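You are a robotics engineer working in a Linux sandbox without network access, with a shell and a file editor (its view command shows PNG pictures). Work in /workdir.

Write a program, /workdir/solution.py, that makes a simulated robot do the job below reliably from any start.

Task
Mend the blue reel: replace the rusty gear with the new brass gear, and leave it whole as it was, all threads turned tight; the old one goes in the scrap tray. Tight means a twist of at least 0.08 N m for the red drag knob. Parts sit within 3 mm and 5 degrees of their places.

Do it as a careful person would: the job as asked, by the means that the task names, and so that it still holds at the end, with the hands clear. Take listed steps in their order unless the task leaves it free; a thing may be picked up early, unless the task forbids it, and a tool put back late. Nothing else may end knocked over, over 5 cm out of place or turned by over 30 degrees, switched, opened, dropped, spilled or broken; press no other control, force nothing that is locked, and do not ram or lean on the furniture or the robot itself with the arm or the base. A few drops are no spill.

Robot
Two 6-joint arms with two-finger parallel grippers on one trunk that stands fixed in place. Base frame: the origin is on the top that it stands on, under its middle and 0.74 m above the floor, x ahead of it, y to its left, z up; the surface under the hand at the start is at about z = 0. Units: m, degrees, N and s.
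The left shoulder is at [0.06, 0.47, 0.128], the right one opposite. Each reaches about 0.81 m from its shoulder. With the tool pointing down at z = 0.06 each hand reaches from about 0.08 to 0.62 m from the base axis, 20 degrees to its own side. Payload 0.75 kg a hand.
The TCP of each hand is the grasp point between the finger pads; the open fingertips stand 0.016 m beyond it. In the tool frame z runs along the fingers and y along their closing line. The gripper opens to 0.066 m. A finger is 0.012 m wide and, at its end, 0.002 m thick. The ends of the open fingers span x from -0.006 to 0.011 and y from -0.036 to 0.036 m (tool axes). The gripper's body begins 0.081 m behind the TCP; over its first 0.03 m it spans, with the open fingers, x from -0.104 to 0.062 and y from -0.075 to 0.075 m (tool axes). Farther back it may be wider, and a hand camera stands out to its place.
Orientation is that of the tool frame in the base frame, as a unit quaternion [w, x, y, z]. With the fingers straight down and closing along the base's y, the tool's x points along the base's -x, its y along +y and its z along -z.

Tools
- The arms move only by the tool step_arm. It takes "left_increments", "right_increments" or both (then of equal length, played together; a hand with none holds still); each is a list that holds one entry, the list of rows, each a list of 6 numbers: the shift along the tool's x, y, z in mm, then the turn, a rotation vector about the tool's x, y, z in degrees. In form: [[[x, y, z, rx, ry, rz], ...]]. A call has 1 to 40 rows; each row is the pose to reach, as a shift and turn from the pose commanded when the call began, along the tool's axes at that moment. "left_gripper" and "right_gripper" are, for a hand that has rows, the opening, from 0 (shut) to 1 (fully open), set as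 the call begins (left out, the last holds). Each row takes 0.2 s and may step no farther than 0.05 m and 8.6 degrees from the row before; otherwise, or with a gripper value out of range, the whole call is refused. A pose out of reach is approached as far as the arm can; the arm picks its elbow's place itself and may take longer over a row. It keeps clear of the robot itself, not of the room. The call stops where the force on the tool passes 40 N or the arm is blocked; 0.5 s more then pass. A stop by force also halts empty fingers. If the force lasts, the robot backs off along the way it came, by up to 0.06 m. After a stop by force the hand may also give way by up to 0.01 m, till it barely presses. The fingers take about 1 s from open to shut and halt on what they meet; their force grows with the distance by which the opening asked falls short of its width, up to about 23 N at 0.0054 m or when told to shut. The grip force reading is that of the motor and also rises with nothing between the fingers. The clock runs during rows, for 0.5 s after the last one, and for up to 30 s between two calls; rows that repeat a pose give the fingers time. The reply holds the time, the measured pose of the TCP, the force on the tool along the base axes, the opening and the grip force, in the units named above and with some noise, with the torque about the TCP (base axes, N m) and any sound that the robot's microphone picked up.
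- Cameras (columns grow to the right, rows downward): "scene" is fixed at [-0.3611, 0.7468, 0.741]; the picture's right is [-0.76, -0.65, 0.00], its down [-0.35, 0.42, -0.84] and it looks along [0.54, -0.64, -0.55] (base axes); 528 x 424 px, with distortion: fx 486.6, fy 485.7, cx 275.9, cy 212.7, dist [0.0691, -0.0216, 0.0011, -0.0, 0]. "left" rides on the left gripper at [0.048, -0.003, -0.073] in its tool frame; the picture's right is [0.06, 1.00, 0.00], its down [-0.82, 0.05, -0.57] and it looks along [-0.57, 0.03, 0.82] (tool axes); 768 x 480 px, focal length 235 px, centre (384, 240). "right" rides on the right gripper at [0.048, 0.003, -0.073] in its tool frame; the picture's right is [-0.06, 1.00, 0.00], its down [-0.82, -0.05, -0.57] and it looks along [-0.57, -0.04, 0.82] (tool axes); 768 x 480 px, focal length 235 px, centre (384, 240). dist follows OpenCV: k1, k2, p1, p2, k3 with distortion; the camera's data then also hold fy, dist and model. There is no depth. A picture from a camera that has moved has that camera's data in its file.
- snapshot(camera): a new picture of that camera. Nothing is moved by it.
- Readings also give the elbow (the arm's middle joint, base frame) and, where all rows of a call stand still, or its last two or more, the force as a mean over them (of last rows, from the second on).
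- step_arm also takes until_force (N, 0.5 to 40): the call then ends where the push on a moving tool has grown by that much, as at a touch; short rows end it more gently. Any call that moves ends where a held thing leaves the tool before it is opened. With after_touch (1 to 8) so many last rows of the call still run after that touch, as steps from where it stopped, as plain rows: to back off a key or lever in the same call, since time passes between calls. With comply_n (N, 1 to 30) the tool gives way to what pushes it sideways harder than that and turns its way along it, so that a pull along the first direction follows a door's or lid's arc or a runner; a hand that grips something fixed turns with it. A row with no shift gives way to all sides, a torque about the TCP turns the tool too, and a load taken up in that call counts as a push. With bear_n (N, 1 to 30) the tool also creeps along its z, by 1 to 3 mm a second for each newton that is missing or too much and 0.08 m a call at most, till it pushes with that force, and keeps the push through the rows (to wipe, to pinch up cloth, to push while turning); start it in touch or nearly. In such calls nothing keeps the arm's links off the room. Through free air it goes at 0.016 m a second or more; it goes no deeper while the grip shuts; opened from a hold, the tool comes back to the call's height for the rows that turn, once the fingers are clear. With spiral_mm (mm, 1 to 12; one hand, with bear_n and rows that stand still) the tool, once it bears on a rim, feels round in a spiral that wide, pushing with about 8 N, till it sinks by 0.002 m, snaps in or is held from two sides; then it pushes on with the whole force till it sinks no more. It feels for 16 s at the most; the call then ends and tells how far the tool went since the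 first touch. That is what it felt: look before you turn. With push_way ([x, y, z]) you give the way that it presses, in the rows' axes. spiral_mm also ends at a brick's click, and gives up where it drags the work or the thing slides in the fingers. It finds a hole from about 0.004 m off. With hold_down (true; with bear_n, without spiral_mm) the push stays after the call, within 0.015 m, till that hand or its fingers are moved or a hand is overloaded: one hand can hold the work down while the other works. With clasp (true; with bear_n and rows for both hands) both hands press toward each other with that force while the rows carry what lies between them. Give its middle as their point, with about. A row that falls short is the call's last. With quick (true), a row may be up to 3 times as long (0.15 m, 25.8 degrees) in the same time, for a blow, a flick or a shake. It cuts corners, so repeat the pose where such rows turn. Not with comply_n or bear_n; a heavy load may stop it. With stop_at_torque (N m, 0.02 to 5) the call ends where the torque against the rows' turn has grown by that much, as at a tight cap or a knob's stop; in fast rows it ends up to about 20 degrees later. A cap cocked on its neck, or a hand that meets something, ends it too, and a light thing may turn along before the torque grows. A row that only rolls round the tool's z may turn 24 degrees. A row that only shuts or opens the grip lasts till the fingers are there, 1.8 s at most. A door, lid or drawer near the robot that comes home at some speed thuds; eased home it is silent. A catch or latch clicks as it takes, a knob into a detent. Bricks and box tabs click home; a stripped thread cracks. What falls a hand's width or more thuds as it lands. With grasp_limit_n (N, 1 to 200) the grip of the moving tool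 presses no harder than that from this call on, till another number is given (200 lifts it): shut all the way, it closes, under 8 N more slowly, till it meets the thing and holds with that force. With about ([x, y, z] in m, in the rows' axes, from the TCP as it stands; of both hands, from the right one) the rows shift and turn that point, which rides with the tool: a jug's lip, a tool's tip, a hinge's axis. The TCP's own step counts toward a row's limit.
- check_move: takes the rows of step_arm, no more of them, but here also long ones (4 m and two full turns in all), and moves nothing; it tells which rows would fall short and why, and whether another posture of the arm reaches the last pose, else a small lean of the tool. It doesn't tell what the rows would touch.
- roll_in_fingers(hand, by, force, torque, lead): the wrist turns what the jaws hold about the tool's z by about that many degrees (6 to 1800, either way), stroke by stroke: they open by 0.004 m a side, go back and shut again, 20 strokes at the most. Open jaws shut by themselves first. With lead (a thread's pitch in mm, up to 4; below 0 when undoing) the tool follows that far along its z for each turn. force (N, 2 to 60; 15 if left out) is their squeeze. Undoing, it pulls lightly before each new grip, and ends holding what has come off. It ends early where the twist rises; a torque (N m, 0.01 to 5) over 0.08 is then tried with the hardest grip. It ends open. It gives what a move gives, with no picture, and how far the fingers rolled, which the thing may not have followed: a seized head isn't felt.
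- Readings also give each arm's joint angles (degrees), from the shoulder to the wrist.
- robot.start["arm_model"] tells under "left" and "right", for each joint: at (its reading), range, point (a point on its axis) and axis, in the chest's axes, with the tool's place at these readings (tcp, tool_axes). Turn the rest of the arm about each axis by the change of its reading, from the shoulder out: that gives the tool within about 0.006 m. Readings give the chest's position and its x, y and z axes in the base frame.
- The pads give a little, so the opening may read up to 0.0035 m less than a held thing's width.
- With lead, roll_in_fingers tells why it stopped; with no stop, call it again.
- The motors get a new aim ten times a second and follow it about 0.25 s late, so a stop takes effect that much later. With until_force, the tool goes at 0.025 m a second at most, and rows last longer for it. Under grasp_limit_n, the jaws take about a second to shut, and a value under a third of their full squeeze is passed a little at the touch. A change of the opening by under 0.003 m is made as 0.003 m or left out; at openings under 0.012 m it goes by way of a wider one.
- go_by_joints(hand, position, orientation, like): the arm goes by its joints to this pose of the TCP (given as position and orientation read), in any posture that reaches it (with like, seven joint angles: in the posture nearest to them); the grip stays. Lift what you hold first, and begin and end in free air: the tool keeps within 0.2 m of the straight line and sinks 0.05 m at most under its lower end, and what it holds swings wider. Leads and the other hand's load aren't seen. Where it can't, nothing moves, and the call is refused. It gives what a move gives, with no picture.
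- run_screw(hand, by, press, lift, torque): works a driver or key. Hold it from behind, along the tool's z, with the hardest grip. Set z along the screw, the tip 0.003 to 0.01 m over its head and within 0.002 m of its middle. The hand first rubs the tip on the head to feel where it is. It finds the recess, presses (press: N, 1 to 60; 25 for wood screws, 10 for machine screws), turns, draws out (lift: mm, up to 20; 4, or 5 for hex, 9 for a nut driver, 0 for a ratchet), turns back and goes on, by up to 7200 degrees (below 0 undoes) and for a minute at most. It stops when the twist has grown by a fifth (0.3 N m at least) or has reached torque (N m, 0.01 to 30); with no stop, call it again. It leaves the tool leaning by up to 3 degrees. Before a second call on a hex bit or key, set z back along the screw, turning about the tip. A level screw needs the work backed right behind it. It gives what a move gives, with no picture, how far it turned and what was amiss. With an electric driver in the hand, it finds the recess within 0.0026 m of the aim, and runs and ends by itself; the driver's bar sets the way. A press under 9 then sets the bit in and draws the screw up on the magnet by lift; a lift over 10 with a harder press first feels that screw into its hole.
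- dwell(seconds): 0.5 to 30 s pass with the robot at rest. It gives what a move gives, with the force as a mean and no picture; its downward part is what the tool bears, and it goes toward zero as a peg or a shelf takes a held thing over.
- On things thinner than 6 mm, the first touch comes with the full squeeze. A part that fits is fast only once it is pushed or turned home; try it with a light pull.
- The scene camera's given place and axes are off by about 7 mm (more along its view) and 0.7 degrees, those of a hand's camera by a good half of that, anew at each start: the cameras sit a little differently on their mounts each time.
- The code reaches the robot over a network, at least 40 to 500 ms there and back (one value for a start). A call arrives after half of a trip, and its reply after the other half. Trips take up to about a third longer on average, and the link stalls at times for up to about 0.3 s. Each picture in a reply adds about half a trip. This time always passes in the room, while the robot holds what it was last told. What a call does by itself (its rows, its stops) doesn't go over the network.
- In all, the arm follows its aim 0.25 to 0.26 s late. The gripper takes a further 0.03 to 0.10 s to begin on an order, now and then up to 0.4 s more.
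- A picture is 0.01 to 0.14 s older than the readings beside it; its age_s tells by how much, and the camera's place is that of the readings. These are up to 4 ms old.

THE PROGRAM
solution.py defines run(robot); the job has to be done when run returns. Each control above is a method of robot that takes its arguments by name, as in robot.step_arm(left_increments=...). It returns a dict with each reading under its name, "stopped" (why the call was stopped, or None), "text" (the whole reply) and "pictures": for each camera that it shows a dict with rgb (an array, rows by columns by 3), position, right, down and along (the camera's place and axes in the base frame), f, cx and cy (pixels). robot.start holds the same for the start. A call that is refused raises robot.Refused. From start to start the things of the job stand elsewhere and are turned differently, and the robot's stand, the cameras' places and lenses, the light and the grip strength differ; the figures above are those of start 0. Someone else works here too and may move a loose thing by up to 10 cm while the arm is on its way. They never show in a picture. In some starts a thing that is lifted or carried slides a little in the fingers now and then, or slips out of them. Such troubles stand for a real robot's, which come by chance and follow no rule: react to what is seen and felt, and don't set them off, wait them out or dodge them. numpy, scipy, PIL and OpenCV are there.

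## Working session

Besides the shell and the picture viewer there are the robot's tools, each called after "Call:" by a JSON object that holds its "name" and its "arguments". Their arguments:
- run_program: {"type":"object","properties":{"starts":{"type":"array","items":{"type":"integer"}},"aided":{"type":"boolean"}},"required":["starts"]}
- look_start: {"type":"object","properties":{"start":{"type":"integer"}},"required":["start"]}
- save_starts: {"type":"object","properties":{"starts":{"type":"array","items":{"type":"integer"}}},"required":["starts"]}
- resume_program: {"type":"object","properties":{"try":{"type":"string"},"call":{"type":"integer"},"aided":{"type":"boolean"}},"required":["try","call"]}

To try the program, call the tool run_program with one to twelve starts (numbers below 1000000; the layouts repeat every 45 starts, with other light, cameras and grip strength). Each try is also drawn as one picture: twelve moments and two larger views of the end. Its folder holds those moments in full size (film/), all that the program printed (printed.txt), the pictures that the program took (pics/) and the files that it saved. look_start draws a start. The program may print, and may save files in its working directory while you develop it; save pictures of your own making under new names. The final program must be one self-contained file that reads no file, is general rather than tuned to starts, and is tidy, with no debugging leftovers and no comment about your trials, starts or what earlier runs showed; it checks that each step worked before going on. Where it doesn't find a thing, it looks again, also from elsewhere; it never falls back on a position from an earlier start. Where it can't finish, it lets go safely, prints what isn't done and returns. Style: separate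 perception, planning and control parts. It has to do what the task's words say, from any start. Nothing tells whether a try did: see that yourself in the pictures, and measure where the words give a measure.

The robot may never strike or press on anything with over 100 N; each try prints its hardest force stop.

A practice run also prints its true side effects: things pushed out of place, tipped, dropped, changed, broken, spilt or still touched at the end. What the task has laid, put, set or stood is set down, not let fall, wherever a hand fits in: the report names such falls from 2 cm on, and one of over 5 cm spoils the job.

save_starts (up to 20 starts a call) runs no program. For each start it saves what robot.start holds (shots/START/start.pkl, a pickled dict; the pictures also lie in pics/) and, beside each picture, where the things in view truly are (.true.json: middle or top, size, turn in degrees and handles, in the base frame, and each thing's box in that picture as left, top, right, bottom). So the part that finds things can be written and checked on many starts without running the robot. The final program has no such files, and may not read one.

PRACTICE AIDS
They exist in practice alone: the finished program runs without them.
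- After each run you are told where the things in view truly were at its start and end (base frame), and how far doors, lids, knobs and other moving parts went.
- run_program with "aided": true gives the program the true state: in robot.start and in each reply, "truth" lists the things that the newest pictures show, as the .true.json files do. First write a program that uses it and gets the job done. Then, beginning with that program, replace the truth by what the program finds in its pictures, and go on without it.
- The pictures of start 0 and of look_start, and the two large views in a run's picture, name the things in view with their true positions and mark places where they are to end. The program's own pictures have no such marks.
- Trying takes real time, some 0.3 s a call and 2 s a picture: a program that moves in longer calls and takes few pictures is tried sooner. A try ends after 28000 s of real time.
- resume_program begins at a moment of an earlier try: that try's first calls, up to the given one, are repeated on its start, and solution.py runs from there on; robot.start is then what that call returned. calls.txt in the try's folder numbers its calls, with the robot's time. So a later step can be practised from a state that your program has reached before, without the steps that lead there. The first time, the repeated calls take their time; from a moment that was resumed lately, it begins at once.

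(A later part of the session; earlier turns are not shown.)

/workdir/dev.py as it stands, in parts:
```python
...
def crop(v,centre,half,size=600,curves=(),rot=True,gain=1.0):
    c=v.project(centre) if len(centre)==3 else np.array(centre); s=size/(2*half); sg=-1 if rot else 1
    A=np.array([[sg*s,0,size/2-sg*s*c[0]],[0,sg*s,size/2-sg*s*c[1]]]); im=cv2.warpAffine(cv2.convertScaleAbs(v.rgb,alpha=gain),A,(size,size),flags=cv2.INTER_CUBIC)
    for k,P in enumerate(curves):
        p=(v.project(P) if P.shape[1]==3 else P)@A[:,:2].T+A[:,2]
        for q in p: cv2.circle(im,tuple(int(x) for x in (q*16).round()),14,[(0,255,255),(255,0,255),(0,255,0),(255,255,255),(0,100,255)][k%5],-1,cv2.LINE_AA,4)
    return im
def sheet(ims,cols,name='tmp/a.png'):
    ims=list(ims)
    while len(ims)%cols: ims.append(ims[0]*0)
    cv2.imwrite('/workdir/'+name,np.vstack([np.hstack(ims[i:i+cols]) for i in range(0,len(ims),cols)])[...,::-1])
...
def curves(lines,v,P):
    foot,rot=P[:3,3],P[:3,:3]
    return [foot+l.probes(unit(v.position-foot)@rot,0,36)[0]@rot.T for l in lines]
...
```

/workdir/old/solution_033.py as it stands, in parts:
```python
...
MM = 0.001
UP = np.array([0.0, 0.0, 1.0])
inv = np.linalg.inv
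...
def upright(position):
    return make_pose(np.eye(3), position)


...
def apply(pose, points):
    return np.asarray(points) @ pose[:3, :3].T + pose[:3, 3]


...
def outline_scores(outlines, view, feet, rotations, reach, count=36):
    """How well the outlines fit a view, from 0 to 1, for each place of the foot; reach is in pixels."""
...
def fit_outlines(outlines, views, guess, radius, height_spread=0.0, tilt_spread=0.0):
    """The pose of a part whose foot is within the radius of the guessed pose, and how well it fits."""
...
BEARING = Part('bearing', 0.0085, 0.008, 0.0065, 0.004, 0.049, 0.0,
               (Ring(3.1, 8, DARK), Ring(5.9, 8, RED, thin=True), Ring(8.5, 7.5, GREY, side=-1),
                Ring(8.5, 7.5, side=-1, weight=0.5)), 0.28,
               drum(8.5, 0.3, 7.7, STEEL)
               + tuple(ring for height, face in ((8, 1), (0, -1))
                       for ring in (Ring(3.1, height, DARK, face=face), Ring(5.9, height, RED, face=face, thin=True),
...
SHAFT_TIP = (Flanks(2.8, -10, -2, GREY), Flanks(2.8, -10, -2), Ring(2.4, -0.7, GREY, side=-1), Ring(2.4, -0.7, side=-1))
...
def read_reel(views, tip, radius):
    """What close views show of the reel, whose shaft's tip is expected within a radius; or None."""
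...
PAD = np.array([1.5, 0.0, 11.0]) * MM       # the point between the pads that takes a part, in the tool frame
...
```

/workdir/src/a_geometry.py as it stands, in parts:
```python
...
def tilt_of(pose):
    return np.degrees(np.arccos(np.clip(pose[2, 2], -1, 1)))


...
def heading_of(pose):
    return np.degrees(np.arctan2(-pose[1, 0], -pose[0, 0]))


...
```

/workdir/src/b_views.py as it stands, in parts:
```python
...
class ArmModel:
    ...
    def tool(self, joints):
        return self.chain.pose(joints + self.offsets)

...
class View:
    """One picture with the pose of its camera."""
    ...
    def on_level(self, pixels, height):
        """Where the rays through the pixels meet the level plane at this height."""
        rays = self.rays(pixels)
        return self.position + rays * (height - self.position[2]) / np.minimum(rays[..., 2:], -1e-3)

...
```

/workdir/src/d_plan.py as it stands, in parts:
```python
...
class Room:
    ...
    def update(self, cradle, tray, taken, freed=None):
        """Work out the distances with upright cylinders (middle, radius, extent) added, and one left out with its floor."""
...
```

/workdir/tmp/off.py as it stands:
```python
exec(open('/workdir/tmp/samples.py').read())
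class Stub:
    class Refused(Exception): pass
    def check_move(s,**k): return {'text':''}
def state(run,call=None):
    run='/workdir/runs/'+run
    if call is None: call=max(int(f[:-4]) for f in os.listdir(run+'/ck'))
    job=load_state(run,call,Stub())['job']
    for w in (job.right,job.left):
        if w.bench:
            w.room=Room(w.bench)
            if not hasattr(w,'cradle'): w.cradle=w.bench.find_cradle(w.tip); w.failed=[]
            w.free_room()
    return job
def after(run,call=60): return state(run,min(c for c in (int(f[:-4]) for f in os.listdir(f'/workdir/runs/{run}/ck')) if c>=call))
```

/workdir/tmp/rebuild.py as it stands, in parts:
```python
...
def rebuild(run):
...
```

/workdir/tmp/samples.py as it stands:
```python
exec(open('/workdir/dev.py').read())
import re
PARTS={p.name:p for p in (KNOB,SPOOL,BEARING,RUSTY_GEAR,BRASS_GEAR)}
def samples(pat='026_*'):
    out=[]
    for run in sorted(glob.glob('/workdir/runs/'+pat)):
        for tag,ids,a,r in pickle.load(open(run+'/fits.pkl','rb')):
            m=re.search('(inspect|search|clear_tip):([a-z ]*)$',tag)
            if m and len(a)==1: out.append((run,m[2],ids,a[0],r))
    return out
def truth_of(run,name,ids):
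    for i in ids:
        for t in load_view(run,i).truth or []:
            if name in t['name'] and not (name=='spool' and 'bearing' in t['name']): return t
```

```bash
cd /workdir; awk 'NR>=200 && NR<=420 {printf "%s:%s:%s ", $1,$2,substr($4,1,5)}' runs/033_start117/calls.txt | fold -w 220; echo; cat > tmp/y1.py <<'E'
exec(open('/workdir/tmp/rebuild.py').read())
import sys
job,views=rebuild(sys.argv[1])
pickle.dump({k:{a:b for a,b in v.__dict__.items()} for k,v in views.items()},open('/workdir/tmp/vv.pkl','wb'))
for k in sorted(views):
    if int(sys.argv[2])<=k<=int(sys.argv[3]):
        v=views[k]; print(k,v.tool[:3,3].round(3),round(heading_of(v.tool)),round(180-tilt_of(v.tool)))
E
python3 tmp/y1.py 033_start117 30 125
```

```text
200:430.0:step_ 201:430.2:snaps 202:435.1:step_ 203:439.8:step_ 204:440.7:go_by 205:440.9:snaps 206:442.6:step_ 207:442.8:snaps 208:444.2:step_ 209:444.3:snaps 210:445.8:check 211:445.9:check 212:446.1:check 213:446.3:ch
eck 214:446.5:check 215:450.8:step_ 216:450.9:snaps 217:452.7:step_ 218:452.9:snaps 219:454.4:step_ 220:454.6:snaps 221:456.3:step_ 222:458.0:step_ 223:459.5:step_ 224:460.9:step_ 225:462.2:step_ 226:463.6:step_ 227:465.
1:step_ 228:470.0:step_ 229:470.1:snaps 230:471.6:step_ 231:473.2:step_ 232:474.9:step_ 233:476.6:step_ 234:479.5:step_ 235:480.6:step_ 236:482.1:step_ 237:484.2:step_ 238:488.9:step_ 239:493.8:step_ 240:493.9:snaps 241:
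495.7:step_ 242:495.9:snaps 243:497.2:step_ 244:497.4:snaps 245:498.6:check 246:498.8:check 247:499.0:check 248:499.1:check 249:499.3:check 250:503.8:step_ 251:504.0:snaps 252:505.8:step_ 253:505.9:snaps 254:507.5:step_ 
255:507.7:snaps 256:509.1:step_ 257:510.7:step_ 258:512.2:step_ 259:513.7:step_ 260:515.0:step_ 261:516.3:step_ 262:517.8:step_ 263:522.9:step_ 264:523.0:snaps 265:524.5:step_ 266:526.1:step_ 267:528.0:step_ 268:529.9:st
ep_ 269:531.8:step_ 270:533.7:step_ 271:535.6:step_ 272:537.5:step_ 273:539.1:step_ 274:541.6:step_ 275:542.7:step_ 276:544.2:step_ 277:546.2:step_ 278:548.9:step_ 279:549.1:snaps 280:550.9:step_ 281:551.1:snaps 282:552.
4:step_ 283:552.6:snaps 284:553.9:check 285:554.1:check 286:554.3:check 287:554.5:check 288:563.2:step_ 289:563.4:snaps 290:571.4:step_ 291:571.6:snaps 292:579.4:step_ 293:579.5:snaps 294:587.5:step_ 295:587.7:snaps 296:
610.5:step_ 297:612.0:step_ 298:612.2:snaps 299:615.0:step_ 300:615.1:snaps 301:617.9:step_ 302:618.1:snaps 303:621.3:step_ 304:621.5:snaps 305:625.0:step_ 306:625.2:snaps 307:627.3:step_ 308:627.5:snaps 309:633.5:step_ 
310:633.7:snaps 311:636.3:step_ 312:637.2:go_by 313:637.4:snaps 314:642.7:step_ 315:642.9:snaps 316:648.3:step_ 317:648.5:snaps 318:653.5:step_ 319:653.7:snaps 320:656.3:check 321:656.6:check 322:656.9:check 323:657.2:ch
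eck 324:657.5:check 325:657.8:check 326:658.1:check 327:658.4:check 328:658.8:check 329:659.0:check 330:659.3:check 331:659.6:check 332:659.9:check 333:660.2:check 334:660.4:check 335:660.6:check 336:660.9:check 337:661.
1:check 338:669.9:step_ 339:671.0:step_ 340:671.1:snaps 341:680.0:step_ 342:688.8:step_ 343:689.7:step_ 344:689.9:snaps 345:697.9:step_ 346:698.1:snaps 347:706.9:step_ 348:708.2:step_ 349:708.4:snaps 350:719.4:check 351:
719.6:check 352:719.8:check 353:720.0:check 354:728.7:step_ 355:733.6:step_ 356:733.8:snaps 357:740.4:step_ 358:740.5:snaps 359:746.7:step_ 360:746.9:snaps 361:753.5:step_ 362:753.7:snaps 363:775.7:check 364:775.9:check 
365:776.1:check 366:776.3:check 367:782.3:step_ 368:782.4:snaps 369:791.3:step_ 370:796.5:step_ 371:796.7:snaps 372:804.9:step_ 373:805.1:snaps 374:813.9:step_ 375:816.4:step_ 376:816.6:snaps 377:839.4:step_ 378:840.7:st
ep_ 379:840.9:snaps 380:843.9:step_ 381:844.0:snaps 382:848.0:step_ 383:848.2:snaps 384:854.2:step_ 385:854.3:snaps 386:856.3:step_ 387:856.5:snaps 388:860.5:step_ 389:860.6:snaps 390:863.4:step_ 391:863.6:snaps 392:871.
0:step_ 393:871.1:snaps 394:877.9:step_ 395:878.1:snaps 396:881.5:step_ 397:881.6:snaps 398:884.4:step_ 399:884.6:snaps 400:887.2:check 401:887.4:check 402:887.6:check 403:887.9:check 404:894.4:step_ 405:894.5:snaps 406:
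903.5:step_ 407:906.9:step_ 408:907.1:snaps 409:915.9:step_ 410:920.6:step_ 411:920.8:snaps 412:929.6:step_ 413:930.9:step_ 414:931.1:snaps 415:948.2:check 416:948.9:check 417:949.2:check 418:949.6:check 419:950.2:check 
420:951.0:check 
31 [ 0.153 -0.047  0.211] 78 0
34 [ 0.133 -0.275  0.221] 150 0
38 [ 0.133 -0.276  0.221] -11 0
42 [0.236 0.378 0.27 ] -32 22
44 [0.113 0.287 0.26 ] -78 29
47 [0.144 0.18  0.262] -23 15
50 [0.287 0.258 0.268] -112 9
52 [0.299 0.15  0.298] -113 13
55 [0.28  0.068 0.298] -35 24
57 [0.22  0.112 0.28 ] 0 13
60 [ 0.144 -0.022  0.238] -143 25
63 [ 0.144 -0.021  0.235] -18 25
65 [ 0.149 -0.041  0.235] -58 30
67 [ 0.146 -0.032  0.217] -81 22
71 [ 0.155 -0.053  0.212] 122 0
73 [ 0.155 -0.055  0.212] 33 0
76 [ 0.155 -0.054  0.213] 77 0
124 [ 0.156 -0.052  0.211] 122 0
```

```bash
cd /workdir; ls runs/033_start117/pics | grep png | awk 'NR>=55 && NR<=95' | tr '\n' ' '; cat > tmp/y2.py <<'E'
exec(open('/workdir/tmp/off.py').read())
import sys
D=pickle.load(open('/workdir/tmp/vv.pkl','rb')); views={}
for k,x in D.items():
    v=View.__new__(View); v.__dict__.update(x); views[k]=v
E
cat > tmp/y3.py <<'E'
exec(open('/workdir/tmp/y2.py').read())
for k in sorted(views):
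    if 200<=k<=300: v=views[k]; print(k,v.tool[:3,3].round(3),round(heading_of(v.tool)),round(180-tilt_of(v.tool)))
E
python3 tmp/y3.py
```

```text
243_left.png 245_left.png 252_left.png 254_left.png 256_left.png 266_left.png 278_right.png 280_right.png 282_right.png 289_right.png 291_right.png 293_right.png 303_right.png 319_right.png 321_right.png 323_right.png 329_right.png 332_right.png 334_right.png 336_right.png 340_right.png 342_right.png 344_right.png 346_right.png 348_right.png 350_right.png 352_right.png 355_right.png 358_right.png 360_right.png 362_right.png 383_right.png 388_right.png 390_right.png 393_right.png 401_right.png 403_right.png 405_right.png 407_right.png 414_right.png 417_right.png 201 [ 0.129 -0.279  0.221] -10 0
204 [ 0.159 -0.049  0.212] 122 0
206 [ 0.157 -0.049  0.212] 32 0
208 [ 0.157 -0.049  0.212] 77 0
224 [ 0.133 -0.276  0.092] 59 0
226 [ 0.133 -0.277  0.22 ] 150 0
230 [ 0.132 -0.278  0.221] -10 0
232 [ 0.156 -0.055  0.213] 122 1
234 [ 0.155 -0.055  0.213] 33 0
236 [ 0.155 -0.056  0.214] 77 0
241 [ 0.15  -0.041  0.212] -33 22
243 [ 0.15  -0.041  0.212] -127 22
245 [ 0.15  -0.04   0.213] -80 22
252 [0.277 0.072 0.1  ] -77 22
254 [0.339 0.116 0.1  ] -77 22
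256 [0.317 0.08  0.084] -77 22
266 [ 0.151 -0.044  0.214] -80 22
278 [ 0.156 -0.054  0.213] 122 1
280 [ 0.155 -0.055  0.213] 33 0
282 [ 0.155 -0.055  0.213] 77 0
289 [ 0.012 -0.202  0.1  ] 120 0
291 [ 0.085 -0.159  0.1  ] 120 1
293 [ 0.047 -0.18   0.086] 120 0
```

```bash
cd /workdir; cat > tmp/y3.py <<'E'
exec(open('/workdir/tmp/y2.py').read())
tip=np.array([.155,-.052,.172])
ims=[crop(views[k],np.array([.047,-.18,0.005]),60,400) for k in (289,291,293)]+[crop(views[303],tip+[0,0,.015],90,400)]
ims+=[crop(views[k],tip-[0,0,.045],60,400) for k in (278,319,321,323)]
sheet(ims,4)
for k in sorted(views):
    if 300<=k<=362: v=views[k]; print(k,v.tool[:3,3].round(3),round(heading_of(v.tool)),round(180-tilt_of(v.tool)))
E
python3 tmp/y3.py
```

```text
303 [ 0.159 -0.046  0.213] 77 0
319 [ 0.158 -0.048  0.213] 122 0
321 [ 0.158 -0.049  0.213] 32 0
323 [ 0.158 -0.049  0.213] 77 0
329 [ 0.033 -0.159  0.068] -57 0
332 [ 0.024 -0.198  0.067] 33 1
334 [ 0.065 -0.205  0.066] 123 0
336 [ 0.074 -0.164  0.068] -147 0
340 [ 0.288 -0.52   0.286] -7 7
342 [ 0.21  -0.371  0.295] 38 21
344 [ 0.134 -0.312  0.284] 15 14
346 [ 0.227 -0.233  0.29 ] 62 20
348 [ 0.281 -0.292  0.306] 118 13
350 [ 0.272 -0.164  0.311] 131 9
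352 [ 0.128 -0.19   0.277] 22 12
355 [ 0.152 -0.047  0.238] 2 0
358 [ 0.148 -0.077  0.221] 78 20
360 [ 0.151 -0.044  0.234] 153 8
362 [ 0.155 -0.048  0.212] 77 0
```

View /workdir/tmp/a.png

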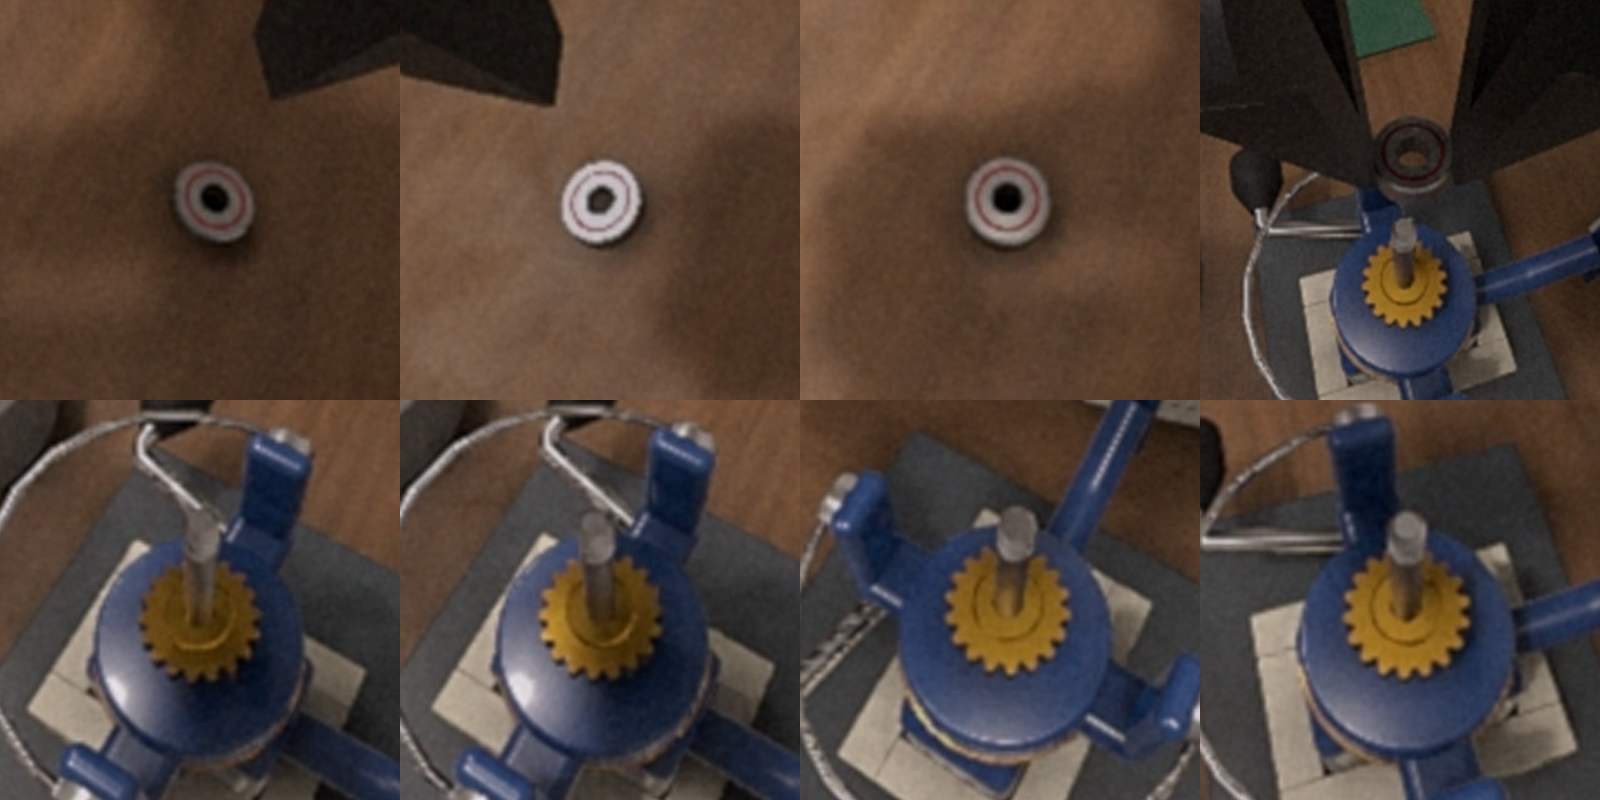

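```bash
cd /workdir; cat > tmp/y3.py <<'E'
exec(open('/workdir/tmp/y2.py').read())
ims=[cv2.resize(cv2.convertScaleAbs(views[k].rgb[:,84:684],alpha=1.2),None,fx=1.1,fy=1.1) for k in (344,346,350,352,355,360)]
sheet(ims,3)
for k in sorted(views):
    if 362<=k<=560: v=views[k]; print(k,v.tool[:3,3].round(3),round(heading_of(v.tool)),round(180-tilt_of(v.tool)))
E
python3 tmp/y3.py
```

```text
362 [ 0.155 -0.048  0.212] 77 0
383 [0.231 0.016 0.122] -138 0
388 [0.17  0.034 0.109] -79 20
390 [ 0.216 -0.071  0.15 ] 18 28
393 [ 0.269 -0.067  0.136] 169 28
401 [ 0.146 -0.028  0.174] -73 1
403 [ 0.127 -0.062  0.172] 17 0
405 [ 0.166 -0.081  0.171] 107 1
407 [ 0.183 -0.046  0.17 ] -163 0
414 [ 0.094 -0.264  0.066] 148 0
417 [ 0.056 -0.222  0.067] -62 0
419 [ 0.046 -0.261  0.067] 28 0
422 [ 0.074 -0.233  0.065] 178 20
426 [0.235 0.377 0.268] -33 22
428 [0.114 0.287 0.258] -78 29
430 [0.143 0.181 0.264] -23 15
432 [0.287 0.258 0.267] -112 8
434 [0.299 0.151 0.299] -113 13
437 [0.28  0.068 0.299] -35 24
439 [0.22  0.113 0.282] 0 13
441 [ 0.143 -0.02   0.241] -143 25
443 [ 0.143 -0.021  0.238] -18 25
445 [ 0.149 -0.041  0.234] -58 30
447 [ 0.146 -0.031  0.22 ] -81 23
453 [0.224 0.018 0.114] -163 20
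457 [0.196 0.012 0.115] 16 20
460 [ 0.208 -0.022  0.117] 166 0
463 [0.19  0.036 0.106] -74 20
479 [ 0.176 -0.042  0.171] -170 0
481 [ 0.146 -0.018  0.171] -80 0
483 [ 0.122 -0.05   0.171] 10 0
485 [ 0.167 -0.042  0.167] 41 20
496 [0.208 0.004 0.147] -21 28
499 [ 0.22  -0.058  0.089] -166 19
501 [0.24  0.018 0.132] -108 28
504 [ 0.225 -0.029  0.155] 72 28
512 [ 0.157 -0.054  0.211] 122 1
514 [ 0.155 -0.054  0.211] 33 0
516 [ 0.156 -0.055  0.212] 77 0
518 [ 0.289 -0.519  0.285] -6 7
520 [ 0.209 -0.371  0.295] 38 22
522 [ 0.134 -0.313  0.284] 15 14
524 [ 0.226 -0.233  0.29 ] 62 20
526 [ 0.283 -0.292  0.305] 119 13
528 [ 0.271 -0.163  0.312] 132 9
530 [ 0.128 -0.191  0.276] 22 12
532 [ 0.152 -0.047  0.235] 3 0
534 [ 0.147 -0.077  0.221] 77 20
536 [ 0.152 -0.045  0.233] 153 8
539 [ 0.154 -0.047  0.212] 78 0
```

View /workdir/tmp/a.png

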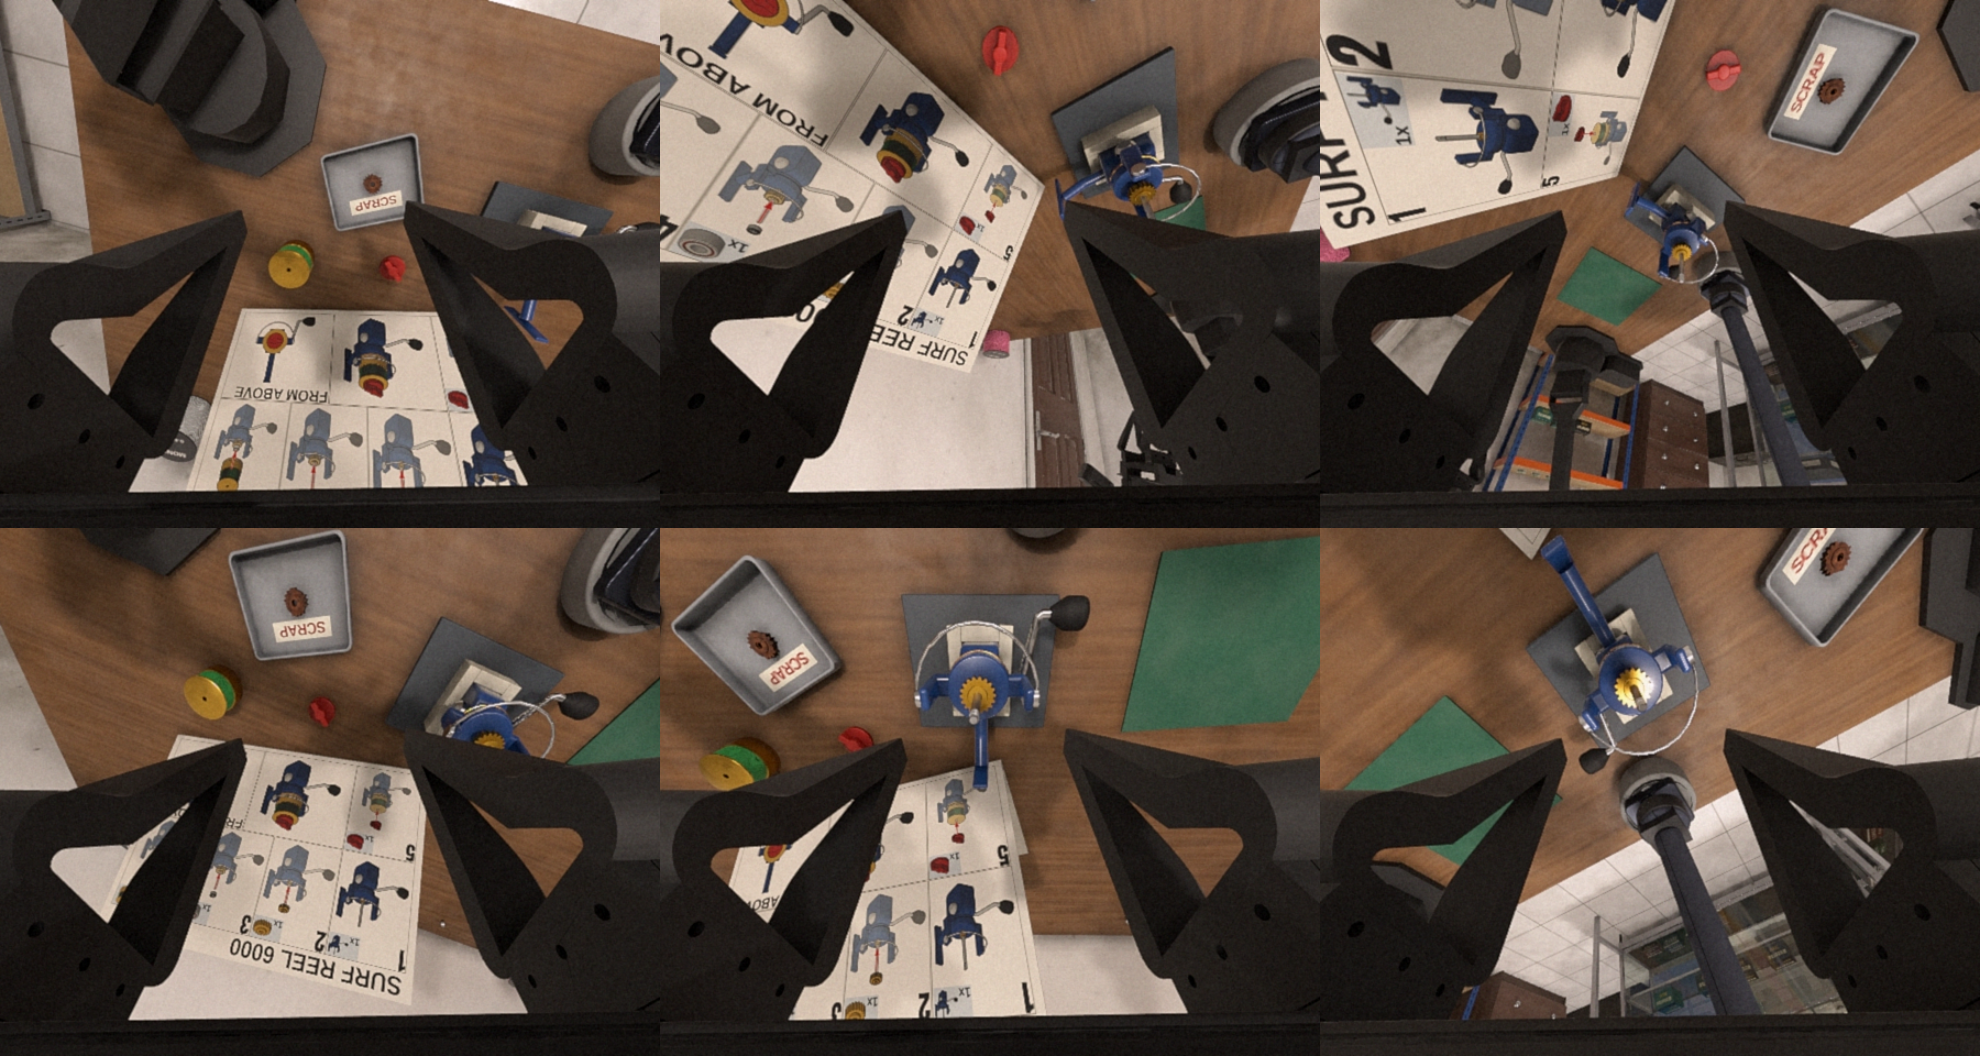

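```bash
cd /workdir; cat > solution.py <<'E'
def run(robot):
    s=robot.start
    print(s.get('text'))
    r=robot.snapshot(camera='right'); print([t for t in r.get('truth') or [] if 'bear' in t['name'] or 'gear' in t['name']])
    r=robot.snapshot(camera='scene'); print([t for t in r.get('truth') or [] if 'bear' in t['name']])
    print(robot.dwell(seconds=0.5)['text'])
E
sed -n 263,278p runs/033_start117/calls.txt; cat > tmp/y3.py <<'E'
exec(open('/workdir/tmp/y2.py').read())
for k,p in ((352,(442/1.1+84,(925-528)/1.1)),(355,((1127-660)/1.1+84,(921-528)/1.1))):
    print(views[k].on_level(np.array(p),0.004))
E
python3 tmp/y3.py
```

```text
263 522.9 s step_arm
264 523.0 s snapshot
265 524.5 s step_arm
266 526.1 s step_arm
267 528.0 s step_arm
268 529.9 s step_arm
269 531.8 s step_arm
270 533.7 s step_arm
271 535.6 s step_arm
272 537.5 s step_arm
273 539.1 s step_arm
274 541.6 s step_arm
275 542.7 s step_arm
276 544.2 s step_arm
277 546.2 s step_arm
278 548.9 s step_arm
[0.7056 0.2816 0.004 ]
[0.7013 0.269  0.004 ]
```

Call:
{"name": "resume_program", "arguments": {"try": "033_start117", "call": 273, "aided": true}}

```text
start 117: the program ran to its end; ended at 541 s after 3 calls; force stops 0; side effects: surf bearing is still touched; picture: runs/035_start117/film.png
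truly, at the start (base frame, m): brass gear middle [0.323, 0.074, 0.006], turned -112.0 degrees; gold spool middle [0.155, -0.05, 0.133], turned -90.0 degrees; red drag knob middle [0.155, -0.05, 0.169], turned -90.0 degrees; surf scrap top [0.134, -0.276, 0.004], turned -63.0 degrees; leaflet middle [0.418, -0.201, 0.133], turned -74.0 degrees; blue reel middle [0.169, -0.029, 0.091], turned -90.0 degrees; scrap tray middle [0.134, -0.276, 0.011], turned -63.0 degrees; reel cradle middle [0.155, -0.05, 0.02], turned -90.0 degrees; service mat middle [0.136, 0.219, 0.002], turned -86.0 degrees
truly, at the end (base frame, m): brass gear middle [0.155, -0.052, 0.116], turned -115.0 degrees; spool bearing middle [0.158, -0.041, 0.164], turned -82.0 degrees; gold spool middle [0.266, -0.356, 0.026], turned -137.0 degrees; rusty gear middle [0.133, -0.276, 0.01], turned -107.0 degrees; surf scrap top [0.134, -0.276, 0.004], turned -63.0 degrees; blue reel middle [0.168, -0.03, 0.092], turned -90.0 degrees; reel cradle middle [0.155, -0.05, 0.02], turned -90.0 degrees; scrap tray middle [0.134, -0.276, 0.011], turned -63.0 degrees; service mat middle [0.136, 0.219, 0.002], turned -86.0 degrees; leaflet middle [0.418, -0.201, 0.133], turned -74.0 degrees
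clock: 539.1
left_position: [0.2425, 0.3529, 0.2814]
left_orientation: [-0.07, 0.237, 0.969, 0.008]
left_force: [1.0, -1.7, 0.4]
left_ft_torque: [-0.03, 0.03, -0.02]
left_finger_gap: 0.0658
left_finger_force: 0.1
left_joint angles: [31.3, -20.9, 0.0, 101.4, 1.6, 107.5, 4.2]
left_elbow: [0.016, 0.4969, 0.4299]
right_position: [0.1504, -0.0329, 0.1827]
right_orientation: [-0.013, -0.599, 0.8, 0.019]
right_force: [-1.2, -5.7, 2.7]
right_ft_torque: [-0.14, -0.12, 0.0]
right_finger_gap: 0.0156
right_finger_force: 32.4
right_joint angles: [77.1, 17.2, 0.0, 75.6, 2.6, 87.0, 3.4]
right_elbow: [0.0922, -0.3281, 0.3971]
right joints allow a turn about the tool's z of: [170.0, -170.0]
chest position: [-0.0001, -0.0001, 0.128]
chest axes: [[1.0, 0.0, 0.0], [0.0, 1.0, 0.0], [0.0, 0.0, 1.0]]
[{'name': 'brass gear', 'centre': [0.155, -0.052, 0.116], 'size': [0.024, 0.024, 0.011], 'yaw': -115.0, 'tilt': 1, 'foot_top_z': [0.11, 0.122]}, {'name': 'spool bearing', 'centre': [0.158, -0.041, 0.164], 'size': [0.017, 0.017, 0.008], 'yaw': -82.0, 'tilt': 43, 'foot_top_z': [0.154, 0.174]}]
[{'name': 'spool bearing', 'centre': [0.158, -0.041, 0.164], 'size': [0.017, 0.017, 0.008], 'yaw': -82.0, 'tilt': 43, 'foot_top_z': [0.154, 0.174]}]
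clock: 540.8
left_position: [0.2425, 0.3529, 0.2815]
left_orientation: [-0.07, 0.237, 0.969, 0.008]
left_force: [1.7, -0.6, -0.2]
left_mean force: [1.87, -1.19, 0.31]
left_ft_torque: [-0.02, 0.03, 0.02]
left_finger_gap: 0.0658
left_finger_force: 0.0
left_joint angles: [31.3, -20.9, 0.0, 101.4, 1.6, 107.5, 4.2]
left_elbow: [0.016, 0.4969, 0.4299]
right_position: [0.1505, -0.0325, 0.1797]
right_orientation: [-0.016, -0.599, 0.801, 0.017]
right_force: [-1.9, -8.4, -1.1]
right_mean force: [-1.87, -7.82, -1.6]
right_ft_torque: [0.2, -0.19, 0.01]
right_finger_gap: 0.0156
right_finger_force: 33.4
right_joint angles: [77.1, 17.6, 0.0, 75.6, 2.6, 87.0, 3.4]
right_elbow: [0.0929, -0.326, 0.3961]
chest position: [-0.0001, -0.0001, 0.128]
chest axes: [[1.0, 0.0, 0.0], [0.0, 1.0, 0.0], [0.0, 0.0, 1.0]]
```

Call:
{"name": "resume_program", "arguments": {"try": "033_start117", "call": 272, "aided": true}}

```text
start 117: the program ran to its end; ended at 539 s after 3 calls; force stops 0; side effects: surf bearing is still touched; picture: runs/036_start117/film.png
truly, at the start (base frame, m): brass gear middle [0.323, 0.074, 0.006], turned -112.0 degrees; gold spool middle [0.155, -0.05, 0.133], turned -90.0 degrees; red drag knob middle [0.155, -0.05, 0.169], turned -90.0 degrees; surf scrap top [0.134, -0.276, 0.004], turned -63.0 degrees; leaflet middle [0.418, -0.201, 0.133], turned -74.0 degrees; blue reel middle [0.169, -0.029, 0.091], turned -90.0 degrees; scrap tray middle [0.134, -0.276, 0.011], turned -63.0 degrees; reel cradle middle [0.155, -0.05, 0.02], turned -90.0 degrees; service mat middle [0.136, 0.219, 0.002], turned -86.0 degrees
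truly, at the end (base frame, m): brass gear middle [0.155, -0.05, 0.116], turned -115.0 degrees; spool bearing middle [0.157, -0.043, 0.18], turned -86.0 degrees; gold spool middle [0.266, -0.356, 0.026], turned -137.0 degrees; red drag knob middle [0.242, -0.211, 0.01], turned 51.0 degrees; rusty gear middle [0.133, -0.276, 0.01], turned -107.0 degrees; surf scrap top [0.134, -0.276, 0.004], turned -63.0 degrees; blue reel middle [0.168, -0.029, 0.091], turned -90.0 degrees; reel cradle middle [0.155, -0.05, 0.02], turned -90.0 degrees; scrap tray middle [0.134, -0.276, 0.011], turned -63.0 degrees; leaflet middle [0.418, -0.201, 0.133], turned -74.0 degrees; service mat middle [0.136, 0.219, 0.002], turned -86.0 degrees
clock: 537.5
left_position: [0.2426, 0.3528, 0.2814]
left_orientation: [-0.07, 0.237, 0.969, 0.008]
left_force: [1.1, -1.8, 0.4]
left_ft_torque: [-0.03, 0.03, -0.02]
left_finger_gap: 0.0658
left_finger_force: 0.1
left_joint angles: [31.3, -20.9, 0.0, 101.4, 1.6, 107.5, 4.2]
left_elbow: [0.016, 0.4969, 0.4299]
right_position: [0.1492, -0.0353, 0.1963]
right_orientation: [-0.003, -0.599, 0.8, 0.028]
right_force: [0.0, -1.7, 0.3]
right_ft_torque: [-0.44, 0.06, 0.01]
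right_finger_gap: 0.0156
right_finger_force: 32.5
right_joint angles: [77.2, 15.5, 0.0, 75.5, 2.7, 87.3, 3.4]
right_elbow: [0.0912, -0.3361, 0.4011]
right joints allow a turn about the tool's z of: [170.0, -170.0]
chest position: [-0.0001, -0.0001, 0.128]
chest axes: [[1.0, 0.0, 0.0], [0.0, 1.0, 0.0], [0.0, 0.0, 1.0]]
[{'name': 'brass gear', 'centre': [0.155, -0.05, 0.116], 'size': [0.024, 0.024, 0.011], 'yaw': -115.0, 'tilt': 0, 'foot_top_z': [0.11, 0.121]}, {'name': 'spool bearing', 'centre': [0.157, -0.043, 0.179], 'size': [0.017, 0.017, 0.008], 'yaw': -86.0, 'tilt': 29, 'foot_top_z': [0.171, 0.188]}]
[{'name': 'spool bearing', 'centre': [0.157, -0.043, 0.179], 'size': [0.017, 0.017, 0.008], 'yaw': -86.0, 'tilt': 29, 'foot_top_z': [0.171, 0.188]}]
clock: 539.1
left_position: [0.2425, 0.3528, 0.2814]
left_orientation: [-0.07, 0.237, 0.969, 0.008]
left_force: [1.8, -0.6, -0.2]
left_mean force: [1.93, -1.26, 0.32]
left_ft_torque: [-0.02, 0.03, 0.02]
left_finger_gap: 0.0658
left_finger_force: 0.0
left_joint angles: [31.3, -20.9, 0.0, 101.4, 1.6, 107.5, 4.2]
left_elbow: [0.016, 0.4969, 0.4299]
right_position: [0.1492, -0.0351, 0.1965]
right_orientation: [-0.003, -0.599, 0.8, 0.028]
right_force: [0.0, -1.0, -1.5]
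right_mean force: [0.23, -1.22, -1.26]
right_ft_torque: [-0.4, 0.05, 0.04]
right_finger_gap: 0.0156
right_finger_force: 33.2
right_joint angles: [77.2, 15.5, 0.0, 75.4, 2.7, 87.3, 3.4]
right_elbow: [0.0912, -0.3361, 0.4011]
chest position: [-0.0001, -0.0001, 0.128]
chest axes: [[1.0, 0.0, 0.0], [0.0, 1.0, 0.0], [0.0, 0.0, 1.0]]
```

Call:
{"name": "resume_program", "arguments": {"try": "033_start117", "call": 266, "aided": true}}

```text
start 117: the program ran to its end; ended at 528 s after 3 calls; force stops 0; side effects: surf bearing is still touched; picture: runs/037_start117/film.png
truly, at the start (base frame, m): brass gear middle [0.323, 0.074, 0.006], turned -112.0 degrees; gold spool middle [0.155, -0.05, 0.133], turned -90.0 degrees; red drag knob middle [0.155, -0.05, 0.169], turned -90.0 degrees; surf scrap top [0.134, -0.276, 0.004], turned -63.0 degrees; leaflet middle [0.418, -0.201, 0.133], turned -74.0 degrees; blue reel middle [0.169, -0.029, 0.091], turned -90.0 degrees; scrap tray middle [0.134, -0.276, 0.011], turned -63.0 degrees; reel cradle middle [0.155, -0.05, 0.02], turned -90.0 degrees; service mat middle [0.136, 0.219, 0.002], turned -86.0 degrees
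truly, at the end (base frame, m): brass gear middle [0.155, -0.051, 0.116], turned -115.0 degrees; spool bearing middle [0.153, -0.04, 0.17], turned -85.0 degrees; gold spool middle [0.266, -0.356, 0.026], turned -137.0 degrees; rusty gear middle [0.133, -0.276, 0.01], turned -107.0 degrees; surf scrap top [0.134, -0.276, 0.004], turned -63.0 degrees; blue reel middle [0.168, -0.03, 0.091], turned -90.0 degrees; reel cradle middle [0.155, -0.05, 0.02], turned -90.0 degrees; scrap tray middle [0.134, -0.276, 0.011], turned -63.0 degrees; service mat middle [0.136, 0.219, 0.002], turned -86.0 degrees; leaflet middle [0.418, -0.201, 0.133], turned -74.0 degrees
clock: 526.1
left_position: [0.2428, 0.3527, 0.2811]
left_orientation: [-0.071, 0.237, 0.969, 0.008]
left_force: [1.7, -2.2, 0.5]
left_ft_torque: [-0.04, 0.01, -0.02]
left_finger_gap: 0.0658
left_finger_force: 0.1
left_joint angles: [31.3, -20.8, 0.0, 101.4, 1.6, 107.5, 4.2]
left_elbow: [0.016, 0.4959, 0.4299]
right_position: [0.145, -0.0323, 0.1871]
right_orientation: [-0.017, -0.597, 0.801, 0.021]
right_force: [-2.5, -8.2, 5.5]
right_ft_torque: [-0.25, -0.14, -0.02]
right_finger_gap: 0.0156
right_finger_force: 32.5
right_joint angles: [77.6, 17.2, 0.0, 74.7, 3.1, 88.0, 4.1]
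right_elbow: [0.0912, -0.3281, 0.3971]
right joints allow a turn about the tool's z of: [170.0, -180.0]
chest position: [-0.0001, -0.0001, 0.128]
chest axes: [[1.0, 0.0, 0.0], [0.0, 1.0, 0.0], [0.0, 0.0, 1.0]]
[{'name': 'brass gear', 'centre': [0.155, -0.051, 0.116], 'size': [0.024, 0.024, 0.011], 'yaw': -115.0, 'tilt': 0, 'foot_top_z': [0.11, 0.121]}, {'name': 'spool bearing', 'centre': [0.153, -0.04, 0.17], 'size': [0.017, 0.017, 0.008], 'yaw': -86.0, 'tilt': 30, 'foot_top_z': [0.162, 0.178]}]
[{'name': 'spool bearing', 'centre': [0.153, -0.04, 0.17], 'size': [0.017, 0.017, 0.008], 'yaw': -85.0, 'tilt': 31, 'foot_top_z': [0.161, 0.178]}]
clock: 527.9
left_position: [0.2427, 0.3527, 0.2811]
left_orientation: [-0.071, 0.237, 0.969, 0.008]
left_force: [2.4, -1.0, -0.1]
left_mean force: [2.49, -1.63, 0.41]
left_ft_torque: [-0.03, 0.01, 0.02]
left_finger_gap: 0.0658
left_finger_force: 0.0
left_joint angles: [31.3, -20.8, 0.0, 101.4, 1.6, 107.5, 4.2]
left_elbow: [0.016, 0.4959, 0.4299]
right_position: [0.1452, -0.0319, 0.1864]
right_orientation: [-0.018, -0.597, 0.801, 0.021]
right_force: [-1.8, -9.7, 1.7]
right_mean force: [-2.72, -10.27, 2.23]
right_ft_torque: [-0.1, 0.02, -0.02]
right_finger_gap: 0.0156
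right_finger_force: 32.7
right_joint angles: [77.6, 17.4, 0.0, 74.7, 3.1, 88.0, 4.1]
right_elbow: [0.0909, -0.3269, 0.3971]
chest position: [-0.0001, -0.0001, 0.128]
chest axes: [[1.0, 0.0, 0.0], [0.0, 1.0, 0.0], [0.0, 0.0, 1.0]]
```

Call:
{"name": "resume_program", "arguments": {"try": "033_start117", "call": 264, "aided": true}}

```text
start 117: the program ran to its end; ended at 525 s after 3 calls; force stops 0; side effects: surf bearing is still touched; picture: runs/038_start117/film.png
truly, at the start (base frame, m): brass gear middle [0.323, 0.074, 0.006], turned -112.0 degrees; gold spool middle [0.155, -0.05, 0.133], turned -90.0 degrees; red drag knob middle [0.155, -0.05, 0.169], turned -90.0 degrees; surf scrap top [0.134, -0.276, 0.004], turned -63.0 degrees; leaflet middle [0.418, -0.201, 0.133], turned -74.0 degrees; blue reel middle [0.169, -0.029, 0.091], turned -90.0 degrees; scrap tray middle [0.134, -0.276, 0.011], turned -63.0 degrees; reel cradle middle [0.155, -0.05, 0.02], turned -90.0 degrees; service mat middle [0.136, 0.219, 0.002], turned -86.0 degrees
truly, at the end (base frame, m): brass gear middle [0.155, -0.05, 0.116], turned -115.0 degrees; spool bearing middle [0.158, -0.044, 0.191], turned -89.0 degrees; gold spool middle [0.266, -0.356, 0.026], turned -137.0 degrees; red drag knob middle [0.242, -0.211, 0.01], turned 51.0 degrees; rusty gear middle [0.133, -0.276, 0.01], turned -107.0 degrees; surf scrap top [0.134, -0.276, 0.004], turned -63.0 degrees; blue reel middle [0.168, -0.029, 0.091], turned -90.0 degrees; reel cradle middle [0.155, -0.05, 0.02], turned -90.0 degrees; scrap tray middle [0.134, -0.276, 0.011], turned -63.0 degrees; leaflet middle [0.418, -0.201, 0.133], turned -74.0 degrees; service mat middle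 [0.136, 0.219, 0.002], turned -86.0 degrees
taken
[{'name': 'brass gear', 'centre': [0.155, -0.05, 0.116], 'size': [0.024, 0.024, 0.011], 'yaw': -115.0, 'tilt': 0, 'foot_top_z': [0.11, 0.121]}, {'name': 'spool bearing', 'centre': [0.158, -0.043, 0.191], 'size': [0.017, 0.017, 0.008], 'yaw': -89.0, 'tilt': 1, 'foot_top_z': [0.187, 0.196]}]
[{'name': 'spool bearing', 'centre': [0.158, -0.043, 0.191], 'size': [0.017, 0.017, 0.008], 'yaw': -89.0, 'tilt': 1, 'foot_top_z': [0.187, 0.196]}]
clock: 524.8
left_position: [0.2428, 0.3526, 0.2811]
left_orientation: [-0.071, 0.237, 0.969, 0.008]
left_force: [2.5, -1.1, -0.2]
left_mean force: [2.66, -1.73, 0.4]
left_ft_torque: [-0.03, 0.01, 0.02]
left_finger_gap: 0.0658
left_finger_force: 0.0
left_joint angles: [31.3, -20.8, 0.0, 101.4, 1.6, 107.5, 4.2]
left_elbow: [0.017, 0.496, 0.4301]
right_position: [0.1504, -0.0367, 0.2097]
right_orientation: [-0.006, -0.597, 0.802, 0.029]
right_force: [4.0, 18.4, 5.2]
right_mean force: [4.43, 18.98, 5.88]
right_ft_torque: [-0.42, -0.03, 0.07]
right_finger_gap: 0.0156
right_finger_force: 33.2
right_joint angles: [76.8, 15.4, 0.0, 73.2, 3.0, 89.9, 3.5]
right_elbow: [0.091, -0.3361, 0.4009]
chest position: [-0.0001, -0.0001, 0.128]
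chest axes: [[1.0, 0.0, 0.0], [0.0, 1.0, 0.0], [0.0, 0.0, 1.0]]
```

```bash
cd /workdir; cp old/solution_033.py solution.py; cat > tmp/y3.py <<'E'
exec(open('/workdir/tmp/y2.py').read())
tip=np.array([.155,-.052,.172])
for ks in ((204,206,208),(232,234,236),(278,280,282),(319,321,323)):
    V=[views[k] for k in ks]
    r=read_reel(V,tip,0.008); print(ks,r)
    print('   tipfit',fit_outlines(SHAFT_TIP,V,upright(r.axis),3*MM))
v=views[303]; print(v.tool[:3,3], heading_of(v.tool))
r=read_reel([views[k] for k in (278,280,282)],tip,0.008)
for dz in (-3,0,3):
    g=upright(np.r_[apply(v.tool,PAD)-BEARING.hold*UP+dz*MM*UP])
    p,s=fit_outlines(BEARING.outlines,[v],g,0.007); print(g[:3,3],p[:3,3],s, apply(inv(v.tool),p[:3,3]))
    for o in BEARING.outlines: print('    ',o.radius,outline_scores([o],v,p[None,:3,3],np.eye(3)[None],1.0))
g=upright(np.r_[apply(v.tool,PAD)-BEARING.hold*UP]); p,s=fit_outlines(BEARING.outlines,[v],g,0.007)
sheet([crop(v,g[:3,3],50,700,curves(BEARING.outlines,v,p),gain=2.5),crop(v,g[:3,3],50,700,gain=2.5)],2)
E
python3 tmp/y3.py | grep -v '^ *\['
```

```text
(204, 206, 208) Reel(count=1, tip=array([ 0.1557, -0.0537,  0.172 ]), axis=array([ 0.1557, -0.0528,  0.172 ]), lift=0.0)
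   tipfit (array([[ 1.    ,  0.    ,  0.    ,  0.1557],
(232, 234, 236) Reel(count=0, tip=array([ 0.1557, -0.0541,  0.172 ]), axis=array([ 0.1558, -0.0532,  0.172 ]), lift=0.0)
   tipfit (array([[ 1.    ,  0.    ,  0.    ,  0.1557],
(278, 280, 282) Reel(count=1, tip=array([ 0.1562, -0.0531,  0.172 ]), axis=array([ 0.1562, -0.0531,  0.172 ]), lift=0.0)
   tipfit (array([[ 1.    ,  0.    ,  0.    ,  0.1556],
(319, 321, 323) Reel(count=1, tip=array([ 0.1555, -0.0532,  0.172 ]), axis=array([ 0.156 , -0.0527,  0.172 ]), lift=0.0)
   tipfit (array([[ 1.    ,  0.    ,  0.    ,  0.1555],
     3.1 [0.187]
     5.9 [0.311]
     8.5 [0.3459]
     8.5 [0.4551]
     3.1 [0.1789]
     5.9 [0.3253]
     8.5 [0.3188]
     8.5 [0.3703]
     3.1 [0.1725]
     5.9 [0.2025]
     8.5 [0.2856]
     8.5 [0.2614]
```

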